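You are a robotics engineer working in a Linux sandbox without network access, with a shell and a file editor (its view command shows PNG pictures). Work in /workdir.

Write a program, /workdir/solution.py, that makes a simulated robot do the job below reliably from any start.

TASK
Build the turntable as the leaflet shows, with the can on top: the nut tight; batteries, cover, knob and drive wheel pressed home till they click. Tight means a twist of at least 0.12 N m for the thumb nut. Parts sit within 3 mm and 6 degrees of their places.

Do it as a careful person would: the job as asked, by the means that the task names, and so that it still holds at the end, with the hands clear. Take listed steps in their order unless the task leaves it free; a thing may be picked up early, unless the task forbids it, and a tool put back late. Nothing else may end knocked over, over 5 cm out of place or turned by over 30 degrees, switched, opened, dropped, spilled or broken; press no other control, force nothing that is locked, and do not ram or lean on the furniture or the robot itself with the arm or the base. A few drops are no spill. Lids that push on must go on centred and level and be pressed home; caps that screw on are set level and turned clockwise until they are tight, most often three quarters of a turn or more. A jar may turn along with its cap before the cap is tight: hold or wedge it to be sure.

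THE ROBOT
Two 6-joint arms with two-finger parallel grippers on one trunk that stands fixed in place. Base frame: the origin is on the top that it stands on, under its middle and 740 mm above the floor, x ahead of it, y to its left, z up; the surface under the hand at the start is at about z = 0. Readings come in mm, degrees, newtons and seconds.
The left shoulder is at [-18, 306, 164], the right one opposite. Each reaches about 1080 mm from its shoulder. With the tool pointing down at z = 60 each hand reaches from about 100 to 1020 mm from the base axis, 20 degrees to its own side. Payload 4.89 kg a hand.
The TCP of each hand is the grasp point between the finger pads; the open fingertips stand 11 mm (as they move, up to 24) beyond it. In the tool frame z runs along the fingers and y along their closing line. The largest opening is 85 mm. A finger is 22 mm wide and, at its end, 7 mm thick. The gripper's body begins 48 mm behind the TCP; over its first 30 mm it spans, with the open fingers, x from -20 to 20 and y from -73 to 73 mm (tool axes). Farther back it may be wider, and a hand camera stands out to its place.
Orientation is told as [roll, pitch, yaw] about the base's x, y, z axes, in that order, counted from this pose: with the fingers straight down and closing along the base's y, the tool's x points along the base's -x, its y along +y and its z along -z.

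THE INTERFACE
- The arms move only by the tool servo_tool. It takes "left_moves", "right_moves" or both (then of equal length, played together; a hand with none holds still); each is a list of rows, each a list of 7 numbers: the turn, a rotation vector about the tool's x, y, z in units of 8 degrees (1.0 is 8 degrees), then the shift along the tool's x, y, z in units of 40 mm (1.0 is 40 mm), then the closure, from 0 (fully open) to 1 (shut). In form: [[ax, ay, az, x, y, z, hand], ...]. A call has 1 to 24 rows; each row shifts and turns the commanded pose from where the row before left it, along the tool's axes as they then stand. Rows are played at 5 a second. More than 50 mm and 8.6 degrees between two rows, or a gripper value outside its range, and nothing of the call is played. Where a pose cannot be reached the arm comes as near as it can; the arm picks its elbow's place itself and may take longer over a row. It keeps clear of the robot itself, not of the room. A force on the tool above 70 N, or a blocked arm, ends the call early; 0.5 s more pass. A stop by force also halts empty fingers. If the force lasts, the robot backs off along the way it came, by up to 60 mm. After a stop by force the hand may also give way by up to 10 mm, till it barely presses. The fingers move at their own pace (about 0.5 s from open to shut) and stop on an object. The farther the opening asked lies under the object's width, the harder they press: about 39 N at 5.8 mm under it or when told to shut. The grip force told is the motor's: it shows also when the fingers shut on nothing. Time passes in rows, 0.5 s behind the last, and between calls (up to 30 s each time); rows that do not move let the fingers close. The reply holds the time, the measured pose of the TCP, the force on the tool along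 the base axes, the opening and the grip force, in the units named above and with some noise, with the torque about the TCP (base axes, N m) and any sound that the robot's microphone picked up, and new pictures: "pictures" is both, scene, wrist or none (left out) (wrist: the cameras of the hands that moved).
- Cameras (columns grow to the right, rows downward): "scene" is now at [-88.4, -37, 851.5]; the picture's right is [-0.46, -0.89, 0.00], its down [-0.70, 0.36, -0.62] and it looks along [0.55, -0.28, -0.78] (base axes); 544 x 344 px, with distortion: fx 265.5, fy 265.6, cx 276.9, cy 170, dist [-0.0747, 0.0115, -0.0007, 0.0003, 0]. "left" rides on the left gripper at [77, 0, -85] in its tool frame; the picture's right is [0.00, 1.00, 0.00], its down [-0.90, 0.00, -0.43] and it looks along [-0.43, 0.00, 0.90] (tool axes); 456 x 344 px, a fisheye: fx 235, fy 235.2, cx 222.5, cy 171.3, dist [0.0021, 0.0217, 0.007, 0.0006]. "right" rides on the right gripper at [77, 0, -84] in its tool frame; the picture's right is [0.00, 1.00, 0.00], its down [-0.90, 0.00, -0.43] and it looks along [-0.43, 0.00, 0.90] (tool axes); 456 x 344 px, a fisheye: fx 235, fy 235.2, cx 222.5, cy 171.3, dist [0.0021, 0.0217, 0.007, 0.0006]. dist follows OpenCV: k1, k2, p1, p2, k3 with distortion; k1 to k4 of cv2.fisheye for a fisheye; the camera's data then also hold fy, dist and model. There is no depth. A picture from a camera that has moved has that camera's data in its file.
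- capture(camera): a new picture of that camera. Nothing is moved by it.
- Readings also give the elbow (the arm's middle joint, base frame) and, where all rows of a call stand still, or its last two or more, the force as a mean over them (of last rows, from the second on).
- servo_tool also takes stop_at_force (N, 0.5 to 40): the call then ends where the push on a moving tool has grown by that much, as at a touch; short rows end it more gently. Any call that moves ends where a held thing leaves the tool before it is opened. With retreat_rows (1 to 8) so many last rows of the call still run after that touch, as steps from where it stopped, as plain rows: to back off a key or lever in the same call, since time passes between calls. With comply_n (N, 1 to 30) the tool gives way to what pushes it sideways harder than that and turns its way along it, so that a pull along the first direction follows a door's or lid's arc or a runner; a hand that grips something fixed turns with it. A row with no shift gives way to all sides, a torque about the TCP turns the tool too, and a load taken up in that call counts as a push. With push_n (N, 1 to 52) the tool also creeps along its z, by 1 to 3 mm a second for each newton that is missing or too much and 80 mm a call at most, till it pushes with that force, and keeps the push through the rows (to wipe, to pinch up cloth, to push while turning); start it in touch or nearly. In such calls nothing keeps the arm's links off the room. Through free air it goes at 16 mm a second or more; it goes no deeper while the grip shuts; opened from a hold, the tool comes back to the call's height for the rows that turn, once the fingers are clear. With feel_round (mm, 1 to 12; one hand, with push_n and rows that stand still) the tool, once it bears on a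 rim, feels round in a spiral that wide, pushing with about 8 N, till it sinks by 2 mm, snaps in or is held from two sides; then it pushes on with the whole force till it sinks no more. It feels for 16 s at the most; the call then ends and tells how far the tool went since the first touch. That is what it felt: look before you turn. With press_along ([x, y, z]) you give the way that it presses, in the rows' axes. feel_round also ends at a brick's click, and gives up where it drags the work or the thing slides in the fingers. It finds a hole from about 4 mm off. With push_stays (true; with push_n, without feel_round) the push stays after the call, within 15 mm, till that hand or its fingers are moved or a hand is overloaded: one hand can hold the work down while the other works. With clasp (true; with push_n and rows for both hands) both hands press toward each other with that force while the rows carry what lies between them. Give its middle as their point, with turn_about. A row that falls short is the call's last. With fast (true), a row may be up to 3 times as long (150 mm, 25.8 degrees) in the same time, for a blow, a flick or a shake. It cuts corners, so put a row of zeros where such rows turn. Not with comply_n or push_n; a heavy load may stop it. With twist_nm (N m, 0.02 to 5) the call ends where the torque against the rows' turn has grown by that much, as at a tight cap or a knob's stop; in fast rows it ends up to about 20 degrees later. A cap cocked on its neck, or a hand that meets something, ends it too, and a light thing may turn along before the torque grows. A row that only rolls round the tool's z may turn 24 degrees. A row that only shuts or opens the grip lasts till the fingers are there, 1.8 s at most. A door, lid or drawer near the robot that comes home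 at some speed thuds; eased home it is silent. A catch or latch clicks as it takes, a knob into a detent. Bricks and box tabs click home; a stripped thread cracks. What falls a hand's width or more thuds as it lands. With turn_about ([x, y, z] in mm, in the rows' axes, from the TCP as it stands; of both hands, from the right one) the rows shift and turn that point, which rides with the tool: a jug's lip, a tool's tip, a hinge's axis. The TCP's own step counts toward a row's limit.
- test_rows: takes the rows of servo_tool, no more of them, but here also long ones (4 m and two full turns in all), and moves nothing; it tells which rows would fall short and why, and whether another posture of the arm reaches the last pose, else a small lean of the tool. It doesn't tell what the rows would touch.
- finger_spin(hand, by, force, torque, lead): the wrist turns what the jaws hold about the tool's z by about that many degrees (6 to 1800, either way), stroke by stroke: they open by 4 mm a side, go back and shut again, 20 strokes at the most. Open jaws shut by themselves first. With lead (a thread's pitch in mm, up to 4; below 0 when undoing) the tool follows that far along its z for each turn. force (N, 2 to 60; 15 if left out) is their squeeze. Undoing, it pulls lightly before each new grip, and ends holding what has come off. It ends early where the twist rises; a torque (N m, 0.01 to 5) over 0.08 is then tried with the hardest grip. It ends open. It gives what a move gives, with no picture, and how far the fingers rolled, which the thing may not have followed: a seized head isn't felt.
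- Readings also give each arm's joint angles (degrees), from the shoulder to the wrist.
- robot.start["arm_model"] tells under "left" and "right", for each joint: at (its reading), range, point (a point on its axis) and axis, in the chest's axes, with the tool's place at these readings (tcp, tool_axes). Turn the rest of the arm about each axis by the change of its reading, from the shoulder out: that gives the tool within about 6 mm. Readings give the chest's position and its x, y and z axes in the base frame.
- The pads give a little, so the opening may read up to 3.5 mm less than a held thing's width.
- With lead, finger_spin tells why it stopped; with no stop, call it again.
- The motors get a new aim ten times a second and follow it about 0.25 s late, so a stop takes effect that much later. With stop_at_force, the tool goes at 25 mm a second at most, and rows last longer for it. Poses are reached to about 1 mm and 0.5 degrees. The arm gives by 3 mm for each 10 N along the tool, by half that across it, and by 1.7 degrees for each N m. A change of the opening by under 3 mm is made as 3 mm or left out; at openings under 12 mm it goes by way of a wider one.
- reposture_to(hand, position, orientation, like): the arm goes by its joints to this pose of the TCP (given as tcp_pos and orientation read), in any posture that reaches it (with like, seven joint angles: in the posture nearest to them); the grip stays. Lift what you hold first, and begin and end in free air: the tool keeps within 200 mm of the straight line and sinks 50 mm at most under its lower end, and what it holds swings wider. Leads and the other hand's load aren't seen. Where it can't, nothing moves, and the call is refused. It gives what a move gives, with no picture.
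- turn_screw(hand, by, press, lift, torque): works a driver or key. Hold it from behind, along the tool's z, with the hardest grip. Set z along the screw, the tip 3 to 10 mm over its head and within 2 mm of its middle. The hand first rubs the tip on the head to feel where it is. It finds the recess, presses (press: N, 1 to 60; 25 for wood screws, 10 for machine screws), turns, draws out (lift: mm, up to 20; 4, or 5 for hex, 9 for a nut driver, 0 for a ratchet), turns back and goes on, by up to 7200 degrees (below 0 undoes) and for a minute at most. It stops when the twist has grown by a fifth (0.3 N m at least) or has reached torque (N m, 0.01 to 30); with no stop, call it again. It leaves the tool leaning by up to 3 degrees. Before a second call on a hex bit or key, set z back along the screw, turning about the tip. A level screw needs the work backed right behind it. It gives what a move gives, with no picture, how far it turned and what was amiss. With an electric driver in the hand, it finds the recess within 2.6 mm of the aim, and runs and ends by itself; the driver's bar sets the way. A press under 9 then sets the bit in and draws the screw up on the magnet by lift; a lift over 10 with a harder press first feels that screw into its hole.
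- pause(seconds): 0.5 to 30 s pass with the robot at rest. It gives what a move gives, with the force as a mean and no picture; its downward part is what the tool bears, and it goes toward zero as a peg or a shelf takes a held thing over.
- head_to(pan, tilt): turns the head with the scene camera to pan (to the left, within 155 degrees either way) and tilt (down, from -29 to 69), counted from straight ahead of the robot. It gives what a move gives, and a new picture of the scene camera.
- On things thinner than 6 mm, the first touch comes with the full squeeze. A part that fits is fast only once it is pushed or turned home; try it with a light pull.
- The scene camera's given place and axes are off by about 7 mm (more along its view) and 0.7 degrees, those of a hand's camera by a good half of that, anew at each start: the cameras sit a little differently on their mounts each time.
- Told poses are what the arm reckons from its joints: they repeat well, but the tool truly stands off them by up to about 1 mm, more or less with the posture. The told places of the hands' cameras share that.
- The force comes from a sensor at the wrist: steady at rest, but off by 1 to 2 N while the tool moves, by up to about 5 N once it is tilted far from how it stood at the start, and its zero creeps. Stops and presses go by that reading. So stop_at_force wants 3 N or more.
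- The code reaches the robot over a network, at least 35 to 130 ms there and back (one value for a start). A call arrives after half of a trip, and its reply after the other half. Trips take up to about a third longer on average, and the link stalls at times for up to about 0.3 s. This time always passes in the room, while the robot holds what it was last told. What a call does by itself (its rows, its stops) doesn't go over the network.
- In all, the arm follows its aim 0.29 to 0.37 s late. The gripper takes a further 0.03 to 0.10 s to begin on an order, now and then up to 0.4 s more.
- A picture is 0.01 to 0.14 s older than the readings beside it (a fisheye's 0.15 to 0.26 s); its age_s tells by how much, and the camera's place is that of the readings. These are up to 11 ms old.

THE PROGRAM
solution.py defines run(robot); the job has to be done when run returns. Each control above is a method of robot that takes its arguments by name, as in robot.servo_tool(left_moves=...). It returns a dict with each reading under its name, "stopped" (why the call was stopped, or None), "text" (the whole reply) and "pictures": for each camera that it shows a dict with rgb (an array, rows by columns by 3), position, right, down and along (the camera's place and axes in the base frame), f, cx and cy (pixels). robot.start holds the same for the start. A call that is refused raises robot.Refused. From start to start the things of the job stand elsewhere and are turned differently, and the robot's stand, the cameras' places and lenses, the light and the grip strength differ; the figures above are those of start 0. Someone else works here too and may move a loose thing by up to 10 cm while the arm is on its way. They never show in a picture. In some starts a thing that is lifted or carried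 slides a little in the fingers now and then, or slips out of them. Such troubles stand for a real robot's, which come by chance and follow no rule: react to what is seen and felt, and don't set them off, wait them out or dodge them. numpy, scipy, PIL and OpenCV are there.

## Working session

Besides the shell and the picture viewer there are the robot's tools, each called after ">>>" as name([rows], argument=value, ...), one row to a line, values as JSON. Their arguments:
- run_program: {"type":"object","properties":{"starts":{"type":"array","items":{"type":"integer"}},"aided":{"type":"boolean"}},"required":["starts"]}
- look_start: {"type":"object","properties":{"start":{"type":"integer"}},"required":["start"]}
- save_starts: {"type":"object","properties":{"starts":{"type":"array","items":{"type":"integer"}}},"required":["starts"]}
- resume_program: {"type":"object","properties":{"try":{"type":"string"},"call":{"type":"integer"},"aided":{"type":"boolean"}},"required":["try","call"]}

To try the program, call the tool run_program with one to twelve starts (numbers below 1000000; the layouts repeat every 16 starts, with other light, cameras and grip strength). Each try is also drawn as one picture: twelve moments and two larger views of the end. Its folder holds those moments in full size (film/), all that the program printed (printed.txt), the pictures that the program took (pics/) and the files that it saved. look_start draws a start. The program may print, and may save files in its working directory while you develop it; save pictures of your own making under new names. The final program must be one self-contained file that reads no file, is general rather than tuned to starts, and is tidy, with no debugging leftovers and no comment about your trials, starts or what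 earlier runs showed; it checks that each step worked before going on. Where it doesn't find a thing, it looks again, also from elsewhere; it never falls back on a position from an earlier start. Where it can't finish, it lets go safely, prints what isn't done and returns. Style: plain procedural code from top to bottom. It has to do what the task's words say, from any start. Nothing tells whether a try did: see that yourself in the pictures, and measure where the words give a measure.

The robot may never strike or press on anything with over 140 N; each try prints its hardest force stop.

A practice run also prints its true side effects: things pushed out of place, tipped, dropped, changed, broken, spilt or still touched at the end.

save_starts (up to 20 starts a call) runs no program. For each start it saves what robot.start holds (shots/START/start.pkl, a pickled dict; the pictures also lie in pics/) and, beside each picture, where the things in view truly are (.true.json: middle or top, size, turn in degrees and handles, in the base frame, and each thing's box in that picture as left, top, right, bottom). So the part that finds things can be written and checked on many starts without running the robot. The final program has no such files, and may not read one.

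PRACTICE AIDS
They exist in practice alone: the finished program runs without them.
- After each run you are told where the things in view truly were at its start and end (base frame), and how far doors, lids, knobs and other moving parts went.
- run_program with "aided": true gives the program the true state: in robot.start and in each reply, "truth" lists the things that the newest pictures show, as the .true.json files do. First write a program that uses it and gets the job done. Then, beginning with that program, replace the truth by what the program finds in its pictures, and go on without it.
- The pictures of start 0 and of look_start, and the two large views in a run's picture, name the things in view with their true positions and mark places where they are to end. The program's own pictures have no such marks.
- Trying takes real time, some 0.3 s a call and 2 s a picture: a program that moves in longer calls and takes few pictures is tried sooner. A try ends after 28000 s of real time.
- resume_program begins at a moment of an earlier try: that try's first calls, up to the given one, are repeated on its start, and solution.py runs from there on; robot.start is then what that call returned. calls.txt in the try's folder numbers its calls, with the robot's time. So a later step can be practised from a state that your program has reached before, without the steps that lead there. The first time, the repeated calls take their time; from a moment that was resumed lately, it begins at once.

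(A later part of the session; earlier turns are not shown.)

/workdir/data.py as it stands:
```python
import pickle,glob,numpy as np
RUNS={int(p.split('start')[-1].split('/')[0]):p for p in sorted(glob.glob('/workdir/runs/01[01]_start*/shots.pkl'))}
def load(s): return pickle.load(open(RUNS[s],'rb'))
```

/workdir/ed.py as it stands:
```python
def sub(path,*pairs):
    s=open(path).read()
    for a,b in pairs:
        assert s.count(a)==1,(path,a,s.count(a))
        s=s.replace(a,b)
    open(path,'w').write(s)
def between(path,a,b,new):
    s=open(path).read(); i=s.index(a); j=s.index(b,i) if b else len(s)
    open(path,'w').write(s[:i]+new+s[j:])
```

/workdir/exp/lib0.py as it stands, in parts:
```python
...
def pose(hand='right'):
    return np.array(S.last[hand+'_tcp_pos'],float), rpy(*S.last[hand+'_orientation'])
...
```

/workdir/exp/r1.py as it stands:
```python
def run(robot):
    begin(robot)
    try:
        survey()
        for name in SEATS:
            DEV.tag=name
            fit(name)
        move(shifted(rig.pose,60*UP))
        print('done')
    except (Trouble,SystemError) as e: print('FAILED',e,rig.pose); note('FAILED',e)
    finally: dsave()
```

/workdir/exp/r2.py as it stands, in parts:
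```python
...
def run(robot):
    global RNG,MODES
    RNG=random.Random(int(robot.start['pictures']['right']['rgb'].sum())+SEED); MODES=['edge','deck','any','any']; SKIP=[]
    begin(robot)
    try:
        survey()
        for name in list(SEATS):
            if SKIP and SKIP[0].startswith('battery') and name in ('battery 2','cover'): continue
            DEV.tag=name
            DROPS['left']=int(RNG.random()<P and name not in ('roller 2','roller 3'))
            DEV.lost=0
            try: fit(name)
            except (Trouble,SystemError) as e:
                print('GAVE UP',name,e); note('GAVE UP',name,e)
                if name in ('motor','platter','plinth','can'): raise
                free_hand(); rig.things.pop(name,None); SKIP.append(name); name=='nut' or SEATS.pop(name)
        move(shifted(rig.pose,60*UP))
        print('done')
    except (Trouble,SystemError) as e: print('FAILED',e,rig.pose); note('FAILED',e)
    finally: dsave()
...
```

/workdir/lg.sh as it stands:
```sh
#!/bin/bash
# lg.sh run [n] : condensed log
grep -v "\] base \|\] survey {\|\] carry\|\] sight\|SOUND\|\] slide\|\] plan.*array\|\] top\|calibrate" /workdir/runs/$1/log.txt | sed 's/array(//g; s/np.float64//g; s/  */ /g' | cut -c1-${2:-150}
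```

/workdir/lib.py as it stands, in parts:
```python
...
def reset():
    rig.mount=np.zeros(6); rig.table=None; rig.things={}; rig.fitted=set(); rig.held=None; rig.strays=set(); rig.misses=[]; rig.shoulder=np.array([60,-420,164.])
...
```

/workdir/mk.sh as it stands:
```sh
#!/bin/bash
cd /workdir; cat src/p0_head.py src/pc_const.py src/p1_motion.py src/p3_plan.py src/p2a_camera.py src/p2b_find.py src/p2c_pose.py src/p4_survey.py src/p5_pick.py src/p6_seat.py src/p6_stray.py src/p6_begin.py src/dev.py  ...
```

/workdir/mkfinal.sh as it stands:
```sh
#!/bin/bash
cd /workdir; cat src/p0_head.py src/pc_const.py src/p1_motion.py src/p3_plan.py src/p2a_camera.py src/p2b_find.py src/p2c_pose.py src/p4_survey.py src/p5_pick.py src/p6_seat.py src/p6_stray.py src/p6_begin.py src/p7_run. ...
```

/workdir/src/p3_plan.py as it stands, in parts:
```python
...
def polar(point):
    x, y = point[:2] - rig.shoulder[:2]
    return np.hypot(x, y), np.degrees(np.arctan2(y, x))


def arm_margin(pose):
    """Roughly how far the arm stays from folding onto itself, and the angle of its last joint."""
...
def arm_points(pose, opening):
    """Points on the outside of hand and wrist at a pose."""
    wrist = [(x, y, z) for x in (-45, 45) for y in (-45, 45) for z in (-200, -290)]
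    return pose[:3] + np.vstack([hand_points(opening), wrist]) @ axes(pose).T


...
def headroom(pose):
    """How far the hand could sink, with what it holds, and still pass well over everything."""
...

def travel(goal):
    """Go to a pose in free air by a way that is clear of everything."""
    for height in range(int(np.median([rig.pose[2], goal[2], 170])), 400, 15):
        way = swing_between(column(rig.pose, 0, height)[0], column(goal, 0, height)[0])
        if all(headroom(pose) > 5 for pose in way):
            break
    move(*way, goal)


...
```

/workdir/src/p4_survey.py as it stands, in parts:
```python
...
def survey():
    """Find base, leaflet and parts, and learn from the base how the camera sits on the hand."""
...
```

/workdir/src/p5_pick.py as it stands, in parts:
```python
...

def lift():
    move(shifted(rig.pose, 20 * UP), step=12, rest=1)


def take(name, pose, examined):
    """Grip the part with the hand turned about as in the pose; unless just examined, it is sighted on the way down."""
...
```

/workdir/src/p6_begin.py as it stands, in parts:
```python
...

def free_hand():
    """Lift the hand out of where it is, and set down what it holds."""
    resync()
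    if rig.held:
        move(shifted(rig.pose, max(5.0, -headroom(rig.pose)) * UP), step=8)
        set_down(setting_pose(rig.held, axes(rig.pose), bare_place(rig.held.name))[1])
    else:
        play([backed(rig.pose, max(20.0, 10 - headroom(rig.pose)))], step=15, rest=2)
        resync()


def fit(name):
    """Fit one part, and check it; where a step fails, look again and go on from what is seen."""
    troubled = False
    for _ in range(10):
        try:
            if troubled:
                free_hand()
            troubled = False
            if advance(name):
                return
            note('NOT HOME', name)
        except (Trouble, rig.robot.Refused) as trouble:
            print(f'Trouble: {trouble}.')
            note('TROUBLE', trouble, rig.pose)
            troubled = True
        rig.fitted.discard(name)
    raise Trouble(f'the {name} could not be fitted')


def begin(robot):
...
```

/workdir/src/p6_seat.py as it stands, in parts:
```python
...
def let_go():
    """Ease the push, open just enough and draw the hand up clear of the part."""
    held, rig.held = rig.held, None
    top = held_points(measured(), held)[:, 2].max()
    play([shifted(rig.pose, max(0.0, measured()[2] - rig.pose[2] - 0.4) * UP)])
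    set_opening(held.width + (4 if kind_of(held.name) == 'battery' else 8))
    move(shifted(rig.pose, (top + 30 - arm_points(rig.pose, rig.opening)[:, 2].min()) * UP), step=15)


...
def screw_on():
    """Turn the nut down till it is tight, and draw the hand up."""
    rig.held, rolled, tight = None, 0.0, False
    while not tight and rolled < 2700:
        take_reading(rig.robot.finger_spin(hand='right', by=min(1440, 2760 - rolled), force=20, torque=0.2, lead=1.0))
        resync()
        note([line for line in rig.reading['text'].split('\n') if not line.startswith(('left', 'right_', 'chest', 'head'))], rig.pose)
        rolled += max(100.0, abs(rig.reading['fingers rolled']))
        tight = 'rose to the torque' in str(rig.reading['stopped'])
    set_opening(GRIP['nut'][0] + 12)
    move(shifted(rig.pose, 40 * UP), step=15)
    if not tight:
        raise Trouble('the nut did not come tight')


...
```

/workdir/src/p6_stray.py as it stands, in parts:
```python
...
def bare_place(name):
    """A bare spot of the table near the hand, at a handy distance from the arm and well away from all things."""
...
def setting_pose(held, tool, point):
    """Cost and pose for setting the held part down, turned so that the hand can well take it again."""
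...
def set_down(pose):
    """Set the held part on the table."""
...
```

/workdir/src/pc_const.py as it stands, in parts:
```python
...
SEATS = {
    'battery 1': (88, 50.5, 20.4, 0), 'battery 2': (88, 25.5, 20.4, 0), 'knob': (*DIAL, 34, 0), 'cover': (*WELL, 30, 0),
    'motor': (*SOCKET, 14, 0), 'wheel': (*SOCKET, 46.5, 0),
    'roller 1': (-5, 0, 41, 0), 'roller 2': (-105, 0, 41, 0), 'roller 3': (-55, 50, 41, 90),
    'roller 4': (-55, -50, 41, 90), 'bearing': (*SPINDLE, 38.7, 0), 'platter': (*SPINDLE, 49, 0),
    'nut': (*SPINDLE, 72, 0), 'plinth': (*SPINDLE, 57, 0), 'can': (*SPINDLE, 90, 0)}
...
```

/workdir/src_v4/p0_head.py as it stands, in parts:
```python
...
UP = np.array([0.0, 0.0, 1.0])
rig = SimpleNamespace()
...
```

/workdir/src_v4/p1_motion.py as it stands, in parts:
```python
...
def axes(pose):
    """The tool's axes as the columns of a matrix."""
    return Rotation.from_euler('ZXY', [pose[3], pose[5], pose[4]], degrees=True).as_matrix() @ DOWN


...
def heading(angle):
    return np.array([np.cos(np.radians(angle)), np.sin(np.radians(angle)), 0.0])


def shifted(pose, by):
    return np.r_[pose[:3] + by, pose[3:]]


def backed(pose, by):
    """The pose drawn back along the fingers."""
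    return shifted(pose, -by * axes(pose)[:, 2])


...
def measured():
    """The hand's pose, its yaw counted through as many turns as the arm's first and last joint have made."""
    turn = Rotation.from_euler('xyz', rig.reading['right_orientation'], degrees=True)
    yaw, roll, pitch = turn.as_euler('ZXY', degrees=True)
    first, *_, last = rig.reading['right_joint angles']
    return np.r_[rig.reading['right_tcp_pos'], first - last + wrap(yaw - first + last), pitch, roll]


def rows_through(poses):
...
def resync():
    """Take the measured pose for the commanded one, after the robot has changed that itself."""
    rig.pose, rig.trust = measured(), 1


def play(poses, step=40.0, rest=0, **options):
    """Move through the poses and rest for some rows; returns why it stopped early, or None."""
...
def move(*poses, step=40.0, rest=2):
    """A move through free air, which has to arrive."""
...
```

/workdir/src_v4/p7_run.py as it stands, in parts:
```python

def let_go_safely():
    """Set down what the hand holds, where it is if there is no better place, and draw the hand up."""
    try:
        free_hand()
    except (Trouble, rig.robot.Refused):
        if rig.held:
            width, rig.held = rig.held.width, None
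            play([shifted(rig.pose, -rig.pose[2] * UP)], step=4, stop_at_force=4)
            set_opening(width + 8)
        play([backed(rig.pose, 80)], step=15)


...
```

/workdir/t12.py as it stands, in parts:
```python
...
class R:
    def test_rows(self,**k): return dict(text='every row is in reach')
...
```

```bash
cd /workdir && cat > t37.py <<'E'
from lib import *
reset()
import pickle
st=pickle.load(open(sorted(glob.glob('shots/15/start.pkl'))[0],'rb')); rig.shoulder=np.array(st['arm_model']['right']['point'][0]) + st['chest position']; print(rig.shoulder)
for z in (36,45,51.3,60,70,90,120,150,200): print(z,arm_margin(np.array([170.3,-280.2,z,-92,-4.7,-15.3])))
E
python t37.py; cat reachfit2.py | head -50; grep "plan battery\|carry" runs/032_start31/log.txt | head -4 | sed 's/array(//g; s/  */ /g' | cut -c1-200;  ./lg.sh 036_start61 150 | grep -A32 "FORCED DROP motor"
```

```text
[  60.4 -419.9  164. ]
36 (np.float64(9.367691124318497), np.float64(101.32255707506637))
45 (np.float64(16.08599533580852), np.float64(101.32255707506637))
51.3 (np.float64(14.920150617134055), np.float64(101.32255707506637))
60 (np.float64(13.712799960302448), np.float64(101.32255707506637))
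70 (np.float64(12.91429326504894), np.float64(101.32255707506637))
90 (np.float64(13.236990467121814), np.float64(101.32255707506637))
120 (np.float64(18.434484262344853), np.float64(101.32255707506637))
150 (np.float64(28.79111801218076), np.float64(101.32255707506637))
200 (np.float64(38.70448288518321), np.float64(101.32255707506637))
from reachfit import *
from scipy.optimize import least_squares
S=[(a*r+[0,0,z],R) for yaw,lean,dd,z,R,row,why,r in out if row==2 and 'meet' in why]
K=[arm(p,R) for p,R in S]
def marg(x,split=False):
    D0,l0,l1,b,c,cx,cz,t0,w0=x;o=[]
    for (p,R),k in zip(S,K):
        q=p-[0,0,164];P=q-np.linspace(t0,w0,8)[:,None]*R[:,2];C=q+R@[cx,0,cz]
        def d(P):
            t=np.clip(P@k['l'],l0,l1);return np.linalg.norm(P-t[...,None]*k['l'],axis=-1)
        m=[k['D']-D0,d(P).min()-b,d(C)-c]
        o.append(m)
    o=np.array(o);return o if split else o.min(1)
r=least_squares(marg,[157,0,170,140,100,85,-100,80,242],loss='soft_l1',f_scale=2)
print(r.x.round(1),np.percentile(r.fun,[0,1,5,25,50,75,95,99,100]).round(1),np.bincount(marg(r.x,True).argmin(1)))
print(np.percentile(marg([157,0,170,140,102,85,-100,90,242]),[0,1,5,25,50,75,95,99,100]).round(1))
[11] plan battery 1 ([ 168. , -196. , 36.7, -90. , 0. , 0. ]), [ 335.8, -636.3, 41.8, -110.3, 0. , 0. ]))
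[13] carry 39 [41. 41. 41. 41. 39. 39. 39. 49. 62. 62. 62. 49. 49.] 24.669826123293547
[15] plan battery 2 ([ 167.7, -280.3, 37.1, -90. , -10. , -10. ]), [ 313.7, -624.3, 42.5, -110.3, -10. , 0. ]))
[17] carry 35 [76.4 56.6 40.5 40.5 48.6 48.6 61.6 61.6 61.6 61.6 61.6 48.6] 24.002662397376838
[69] FORCED DROP motor deck [ 267.6 -556.6 42.3] -8
[69] TROUBLE the motor was dropped on purpose [ 273.5 -545.9 84.4 -53.5 0. -0.3]
[75] survey again ['motor'] {'motor': None}
[79] examine motor [ 212. -560. 12.5] 0.48 [ 227.6 -561.4 12.6] [-100. 9. 0.]
[79] examine motor [ 248. -600. 44.5] 0.21 [ 268.3 -575.9 25.9] [ 19. -19. 96.]
[79] set right motor 90 0 74
[79] set right motor 90 90 302
[79] grip 3.2 [ 217. -560.5 27.3 -5.1 20. 0. ] [ 302.8 -760.8 26.9 -225.1 19.9 0. ] [-15. -0. 10.1] 25
[79] grip motor 24.8 30.8 [ 0.1 -1. 0.5 0.1 0.1 0.2] [1.9 0.5 1.2]
[79] sunk [255.4 -84.6 -1.5] [ 0.2 -1.8 3.1]
[79] NOT HOME motor
[85] survey again ['motor'] {'motor': None}
[89] examine motor [ 310. -762. 12.5] 0.49 [ 297.8 -750.2 12.7] [ 69. -72. 1.]
[89] set right motor 90 0 74
[89] grip 19.5 [ 315.1 -768. 28. -46. 30. 0. ] [ 304.5 -850.9 35.1 -226. -59.7 0. ] [13.8 -0. 25.7] 25
[89] grip motor 24.8 31.1 [-1.1 0.3 0.7 -0.2 -0.1 0. ] [ 3.6 -0.6 1.9]
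[89] sunk [342.2 -78.5 -6.1] [ 1.4 -1.6 15.7]
[89] NOT HOME motor
[95] survey again ['motor'] {'motor': [ 294., -840., 0., 0.])}
[99] examine motor [ 294. -842. 16.] 0.36 [ 293.3 -841.6 0.3] [ -1. 1. 100.]
[99] grip motor 24.8 30.9 [0.5 0.1 0.3 0. 0.1 0.1] [-0.1 0.8 0.6]
[99] STOPPED stopped in row 10 (right hand): the held thing left the tool; the commanded pose is now the measured one
[99] TROUBLE the motor slipped out [ 322.2 -768.1 62.6 -74.6 -0.2 -0.1]
[105] survey again ['motor'] {'motor': [ 314., -790., 0., 0.])}
[109] examine motor [ 312. -792. 16.] 0.35 [ 312.1 -792. 0.2] [ 3. 1. 100.]
[109] grip motor 24.8 30.6 [-0.1 -0. -1.1 0.2 -0.1 0. ] [0.5 0. 1.5]
[109] STOPPED stopped in row 8 (right hand): the held thing left the tool; the commanded pose is now the measured one
[109] TROUBLE the motor slipped out [ 328.4 -732.8 60.9 -69.7 0.1 0.1]
[115] survey again ['motor'] {'motor': [ 322., -756., 0., 0.])}
[119] examine motor [ 322. -758. 16.] 0.37 [ 322.9 -757.6 0.6] [ -0. 1. 100.]
[119] grip motor 24.8 31.7 [ 0.2 -0.4 -0.6 -0.3 0.1 0. ] [ 0.4 -0.1 0.9]
[120] sunk [ 0.5 0.5 12.4] [-1.4 -0.2 5.1]
[120] pressed motor -0.5 [-1.2 -0.6 10.9] False
```

```bash
cd /workdir && tail -16 runs/036_start63/calls.txt; cat > exp/q1.py <<'E'
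def run(robot):
    rig.robot,rig.reading=robot,robot.start; rig.opening=7; rig.pose=measured(); rig.shoulder=np.array([60.4,-419.9,164])
    print(robot.start['text'])
    for d in ([0,0,10],[0,0,30],[5,5,10],[10,0,10],[0,10,10],[10,10,30]):
        print(d,robot.test_rows(right_moves=rows_through([shifted(rig.pose,d)]))['text'])
    print(robot.test_rows(right_moves=rows_through([backed(rig.pose,30)]))['text'])
E
./mk.sh exp/q1.py
```

```text
159 213.8 s servo_tool
160 213.9 s capture
161 215.1 s servo_tool
162 217.2 s servo_tool
163 218.6 s servo_tool
164 219.7 s servo_tool
165 220.6 s servo_tool
166 221.6 s servo_tool
167 222.5 s servo_tool
168 223.4 s servo_tool
169 224.3 s servo_tool
170 225.2 s servo_tool
171 226.1 s servo_tool
172 227.0 s servo_tool
173 227.9 s servo_tool
174 228.9 s servo_tool
```

>>> resume_program(try="036_start63", call=164)

```text
start 63: the program ran to its end; ended at 220 s after 7 calls; force stops 0; side effects: turntable cell is still touched; picture: runs/037_start63/film.png
truly, at the start (base frame, mm): turntable base middle [319.0, -536.0, 40.0], turned -110.0 degrees; motor middle [94.0, -705.0, 21.0], turned -167.0 degrees; roller middle [233.0, -175.0, 16.0], turned -92.0 degrees; roller middle [231.0, -219.0, 16.0], turned -92.0 degrees; roller middle [230.0, -263.0, 16.0], turned -92.0 degrees; roller middle [228.0, -307.0, 16.0], turned -92.0 degrees; ball bearing middle [35.0, -754.0, 5.0], turned 146.0 degrees; platter middle [433.0, -286.0, 11.0], turned -177.0 degrees; plinth middle [366.0, -751.0, 20.0], turned 169.0 degrees; display can middle [378.0, -874.0, 64.0], turned -87.0 degrees; battery middle [168.0, -194.0, 15.0], turned -92.0 degrees; battery middle [165.0, -282.0, 15.0], turned -92.0 degrees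; battery cover middle [251.0, -897.0, 8.0], turned -119.0 degrees; speed knob middle [92.0, -649.0, 9.0], turned 174.0 degrees; drive wheel middle [41.0, -658.0, 6.0], turned -171.0 degrees; thumb nut middle [176.0, -729.0, 6.0], turned 141.0 degrees
truly, at the end (base frame, mm): turntable base middle [250.0, -577.0, 40.0], turned -112.0 degrees; roller middle [233.0, -175.0, 16.0], turned -92.0 degrees; roller middle [232.0, -219.0, 16.0], turned -92.0 degrees; roller middle [230.0, -263.0, 16.0], turned -92.0 degrees; roller middle [228.0, -307.0, 16.0], turned -92.0 degrees; platter middle [433.0, -286.0, 11.0], turned -177.0 degrees; plinth middle [366.0, -751.0, 20.0], turned 169.0 degrees; display can middle [378.0, -874.0, 64.0], turned -87.0 degrees; battery middle [265.0, -677.0, 21.0], turned -112.0 degrees; battery middle [165.0, -282.0, 30.0], turned -92.0 degrees; battery cover middle [251.0, -897.0, 8.0], turned -119.0 degrees; drive wheel middle [41.0, -658.0, 6.0], turned -171.0 degrees; parts board middle [196.0, -239.0, 5.0], turned -92.0 degrees; long black tile middle [214.0, -26.0, 4.0], turned -92.0 degrees; trivet frame middle [345.0, 17.0, 6.0], turned -97.0 degrees; trivet base middle [330.0, 275.0, 9.0], turned -97.0 degrees
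time: 219.7
left_tcp_pos: [380.5, 259.6, 370.0]
left_orientation: [0.0, 0.0, 0.0]
left_ft_force: [0.2, -0.3, -0.4]
left_torque: [0.06, 0.02, 0.04]
left_opening: 85.1
left_gripper_force: 0.0
left_joint angles: [4.6, -21.5, 0.0, 103.8, 82.2, 90.0, 4.6]
left_elbow: [-95.7, 426.0, 559.0]
right_tcp_pos: [170.3, -280.2, 51.2]
right_orientation: [-15.3, -4.5, -90.8]
right_ft_force: [-0.7, -1.1, 0.5]
right_torque: [0.17, -0.16, -0.04]
right_opening: 14.1
right_gripper_force: 26.0
right_joint angles: [7.3, -33.9, 0.0, 155.5, 105.9, 92.2, 99.0]
right_elbow: [-176.0, -443.2, 517.0]
right hand out of reach, approached as far as the arm can: row 2 (row 2: the arm would meet the robot's body; short by 5.0 mm and 0.0 degrees)
right joints allow a turn about the tool's z of: [70.0, -10.0]
chest position: [-0.2, -0.0, 163.9]
chest axes: [[1.0, 0.0, 0.0], [0.0, 1.0, 0.0], [0.0, 0.0, 1.0]]
head pan, tilt: [-34.8, 47.7]
[0, 0, 10] right hand would fall short: row 1 (row 1: the arm would meet the robot's body; short by 10.0 mm and 0.0 degrees; no clear posture reaches the last pose from here; it does with the tool turned by [0.0, 15.0, -1.0] degrees about the base axes)
[0, 0, 30] right hand would fall short: row 1 (row 1: the arm would meet the robot's body; short by 30.0 mm and 0.0 degrees; no clear posture reaches the last pose from here; it does with the tool turned by [0.0, 15.0, -1.0] degrees about the base axes)
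[5, 5, 10] every row is in reach
[10, 0, 10] every row is in reach
[0, 10, 10] every row is in reach
[10, 10, 30] every row is in reach
every row is in reach
```

```bash
cd /workdir && python - <<'E'
from ed import *
sub('src/p3_plan.py',('''def travel(goal):''','''def lift(by):
    """Raise the hand straight up; from where the arm is at its limit, also toward the middle of its reach."""
    goal = shifted(rig.pose, by * UP)
    distance, angle = polar(goal)
    if play([goal], step=12, rest=2):
        move(shifted(goal, 15 * np.sign(450 - distance) * heading(angle)), step=12)


def travel(goal):'''))
sub('src/p5_pick.py',('''def lift():
    move(shifted(rig.pose, 20 * UP), step=12, rest=1)


''',''))
sub('src/p6_stray.py',('                lift()\n','                lift(20)\n'))
sub('src/p6_seat.py',("    move(shifted(rig.pose, (top + 30 - arm_points(rig.pose, rig.opening)[:, 2].min()) * UP), step=15)","    lift(top + 30 - arm_points(rig.pose, rig.opening)[:, 2].min())"),
("    move(shifted(rig.pose, 40 * UP), step=15)","    lift(40)"))
sub('src/p6_begin.py',('            lift()\n','            lift(20)\n'))
between('src/p6_begin.py','def free_hand','def fit(','''def free_hand():
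    """Lift the hand out of where it is, and set down what it holds: on a bare spot, or failing that right below."""
    resync()
    if not rig.held:
        play([backed(rig.pose, 20)], step=15, rest=2)
        resync()
        lift(max(5.0, 10 - headroom(rig.pose)))
        return
    try:
        lift(max(5.0, -headroom(rig.pose)))
        set_down(setting_pose(rig.held, axes(rig.pose), bare_place(rig.held.name))[1])
    except Trouble:
        if rig.held:
            play([shifted(rig.pose, -rig.pose[2] * UP)], step=2, stop_at_force=4)
            let_go()


''')
between('src/p7_run.py','def let_go_safely',None,'''def run(robot):
    begin(robot)
    try:
        survey()
        for name in SEATS:
            fit(name)
        print('The turntable is built, with the can on top.')
    except (Trouble, robot.Refused) as trouble:
        print(f'Stopped: {trouble}. Not fitted: {", ".join(name for name in SEATS if name not in rig.fitted)}.')
    try:
        free_hand()
        lift(40)
    except (Trouble, robot.Refused) as trouble:
        print(f'The hand could not be drawn up: {trouble}.')
''')
E
./lg.sh 036_start62 150 | grep -A38 "FORCED DROP roller 1" | grep -v sunk;  ./lg.sh 036_start60 150 | grep -A30 "FORCED DROP platter"; grep -B6 -A3 "STOPPED.*force" runs/036_start61/log.txt | cut -c1-200
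```

```text
[77] FORCED DROP roller 1 any [ 253.8 -268.2 48.3] 117
[77] TROUBLE the roller 1 was dropped on purpose [ 258.4 -278.1 71.9 -72.1 0.2 0.1]
[83] survey again ['roller 1'] {'roller 1': [ 266., -230., -165., 16.])}
[87] examine roller 1 [ 264. -226. 8.] 0.95 [ 264.7 -228.4 8.1] [ 98. -17. 5.]
[87] grip roller 1 15.7 27.9 [ 0.1 -0.1 2.8 0.1 -0.2 -0.4] [ 0.2 -1.7 9.7]
[88] TROUBLE the roller 1 does not go into its seat [ 437.8 -445.7 78.5 -97.5 -0.2 -0.1]
[94] survey again ['roller 1'] {'roller 1': [ 274., -120., -135., 16.])}
[98] examine roller 1 [ 272. -116. 8.] 0.87 [ 272.9 -117.3 7.9] [-70. -71. 7.]
[98] grip roller 1 16.0 22.9 [-0.1 -0.1 0.7 -0. 0.1 0.1] [ 0.3 -0.2 0.6]
[100] in seat roller 1 [0.9] [-0.2 1.3] -2.5500000000000114
[102] grip roller 2 16.0 38.0 [-0.2 0. 0.3 0.1 -0.1 0.1] [0. 0.4 0.4]
[104] in seat roller 2 [0.93] [-0.4 0.9] -3.75
[106] grip roller 3 16.0 37.4 [-0.8 -0.2 0.1 0.1 0.1 -0.2] [-0.8 0.5 0.3]
[108] in seat roller 3 [0.95] [-0.3 0. ] 0.45000000000000284
[110] grip roller 4 16.0 38.4 [-0.3 0.6 0.6 0.1 0.1 -0.1] [-0.5 -0.4 0.4]
[110] FORCED DROP roller 4 any [ 297.2 -317.8 29.9] 67
[110] TROUBLE the roller 4 was dropped on purpose [ 306.2 -322.8 49.3 -23.5 0. -1.7]
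[116] survey again ['roller 4'] {'roller 4': [ 352., -346., -75., 16.])}
[120] examine roller 4 [ 350. -344. 8.] 0.74 [ 351.5 -346. 9.8] [-75. -0. 66.]
[120] examine roller 4 [ 374. -380. 65.] 0.14 [ 378.6 -382. 69.5] [-24. -43. 87.]
[120] set right roller 4 49 90 156
[120] TROUBLE no way was found to take the roller 4 as it lies [ 364.2 -364.6 67. 124.6 0. 0. ]
[166] FORCED DROP platter deck [ 418. -379.5 90. ] -4
[166] TROUBLE the platter was dropped on purpose [ 416.1 -390.6 123.2 -11.2 -0. 0.1]
[172] survey again ['platter'] {'platter': [ 422., -348., 0., 0.])}
[176] examine platter [ 418. -356. 26.] 0.46 [ 420.2 -351.9 28.3] [10. 35. 93.]
[180] examine platter [ 506. -372. 26.] 0.45 [ 559.2 -403.5 56.8] [-86. 2. 50.]
[180] examine platter [ 458. -360. 26.] 0.52 [ 421.4 -352.5 28.8] [11. 36. 93.]
[180] set right platter 22 0 202
[180] grip 5.6 [ 425.9 -338.2 60.1 72.8 10. 0. ] [ 440.1 -167.5 34.7 12.8 -12.1 0. ] [ 9.3 0. 33.5] 36
[180] grip platter 35.5 42.0 [ 0.2 -0.1 -0.1 0. 0.1 0.2] [ 0.1 -0.1 1.3]
[180] sunk [-293.3 1.6 -47.1] [-0.7 -1.4 6.3]
[180] NOT HOME platter
[186] survey again ['platter'] {'platter': [ 442., -168., 0., 0.])}
[190] examine platter [ 442. -168. 16.] 0.63 [ 440.6 -166.9 2.4] [ 0. 0. 100.]
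[190] grip platter 35.9 42.3 [ 0. -0.6 0.9 0. 0.1 0.2] [ 0.1 -0.8 1.5]
[190] STOPPED stopped in row 7 (right hand): the held thing left the tool; the commanded pose is now the measured one
[190] TROUBLE the platter slipped out [ 429.7 -222.4 56. 13.6 0. 0. ]
[196] survey again ['platter'] {'platter': [ 438., -196., 0., 0.])}
[200] examine platter [ 438. -196. 16.] 0.63 [ 437.8 -196. 2.9] [ -0. 0. 100.]
[200] grip platter 35.9 42.0 [ 0.3 0.4 -0.3 -0. 0. 0. ] [-0.9 -0.1 1. ]
[201] sunk [ 0. 0. -0.1] [-0.8 0.1 4.8]
[202] in seat platter [0.96] [-0.6 0. ] 0.0
[204] grip nut 25.0 33.7 [-0.4 -0.4 0.7 -0. 0.2 0.1] [-0.1 0.4 -0.2]
[204] FORCED DROP nut edge [ 351.4 -643.6 55.6] -4
[204] TROUBLE the nut was dropped on purpose [ 356.3 -634. 83.7 -88.3 -0.3 0. ]
[210] survey again ['nut'] {'nut': [ 340., -676., 0., 0.])}
[214] examine nut [ 340. -676. 6.] 0.78 [ 340.4 -675.3 12.1] [ -0. 3. -100.]
[214] examine nut [ 362. -636. 63.] 0.21 [ 354.3 -625.2 70.1] [ 96. -22. -17.]
[214] set right nut 178 90 440
[214] grip 28.2 [ 340.5 -686.1 25.6 -90. 45. -0.1] [ 255.5 -728.4 24.3 30. -46.5 -0.1] [-1.9 -0. 17.2] 25
[214] blocked stopped in row 9 (right hand): the force on the tool changed by as much as was asked; the commanded pose now lies on the row's line, as 
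[214] TROUBLE the fingers met something on the way down to the nut [ 340.5 -693.1 32.4 -90. 45. -0.1]
[225] survey again ['nut'] {'nut': array([ 280., -714.,    0.,    0.])}
[229] examine nut [ 280. -716.    6.] 0.78 [ 275.7 -710.4   12.2] [ 69. -72.   0.]
[229] set right nut 90 0 38
[229]   grip 21.9 [ 288.4 -723.6   27.7  -46.1   30.     0. ] [ 327.  -723.7   35.4   13.9  -59.8    0. ] [ 8.2 -0.  22.6] 25
[229] grip nut 24.8 31.1 [-0.   0.1  0.6 -0.2  0.2 -0.1] [ 3.5 -0.2  2.4]
[229] carry 13 [27.4 29.  30.1 30.5 30.5 30.5 30.5 29.8 28.6 26.8 28.1 32.3 32.3] 53.905726283700744
[229] STOPPED stopped in row 1 (right hand): the force on the tool passed its limit at 71 N (the readings are from after the stop); the commanded pose is now the measured one
[229]   sunk [277.1  12.8 -59. ] [-1.8  0.7 -1.6]
[229] NOT HOME nut
[230] base 0.9 [-0.8  1.5 -0.2]
```

```bash
cd /workdir && sed -i 's/        move(shifted(rig.pose,60\*UP))/        free_hand(); lift(40)/' exp/r1.py exp/r2.py && ./mk.sh exp/r1.py
```

```text
(no output)
```

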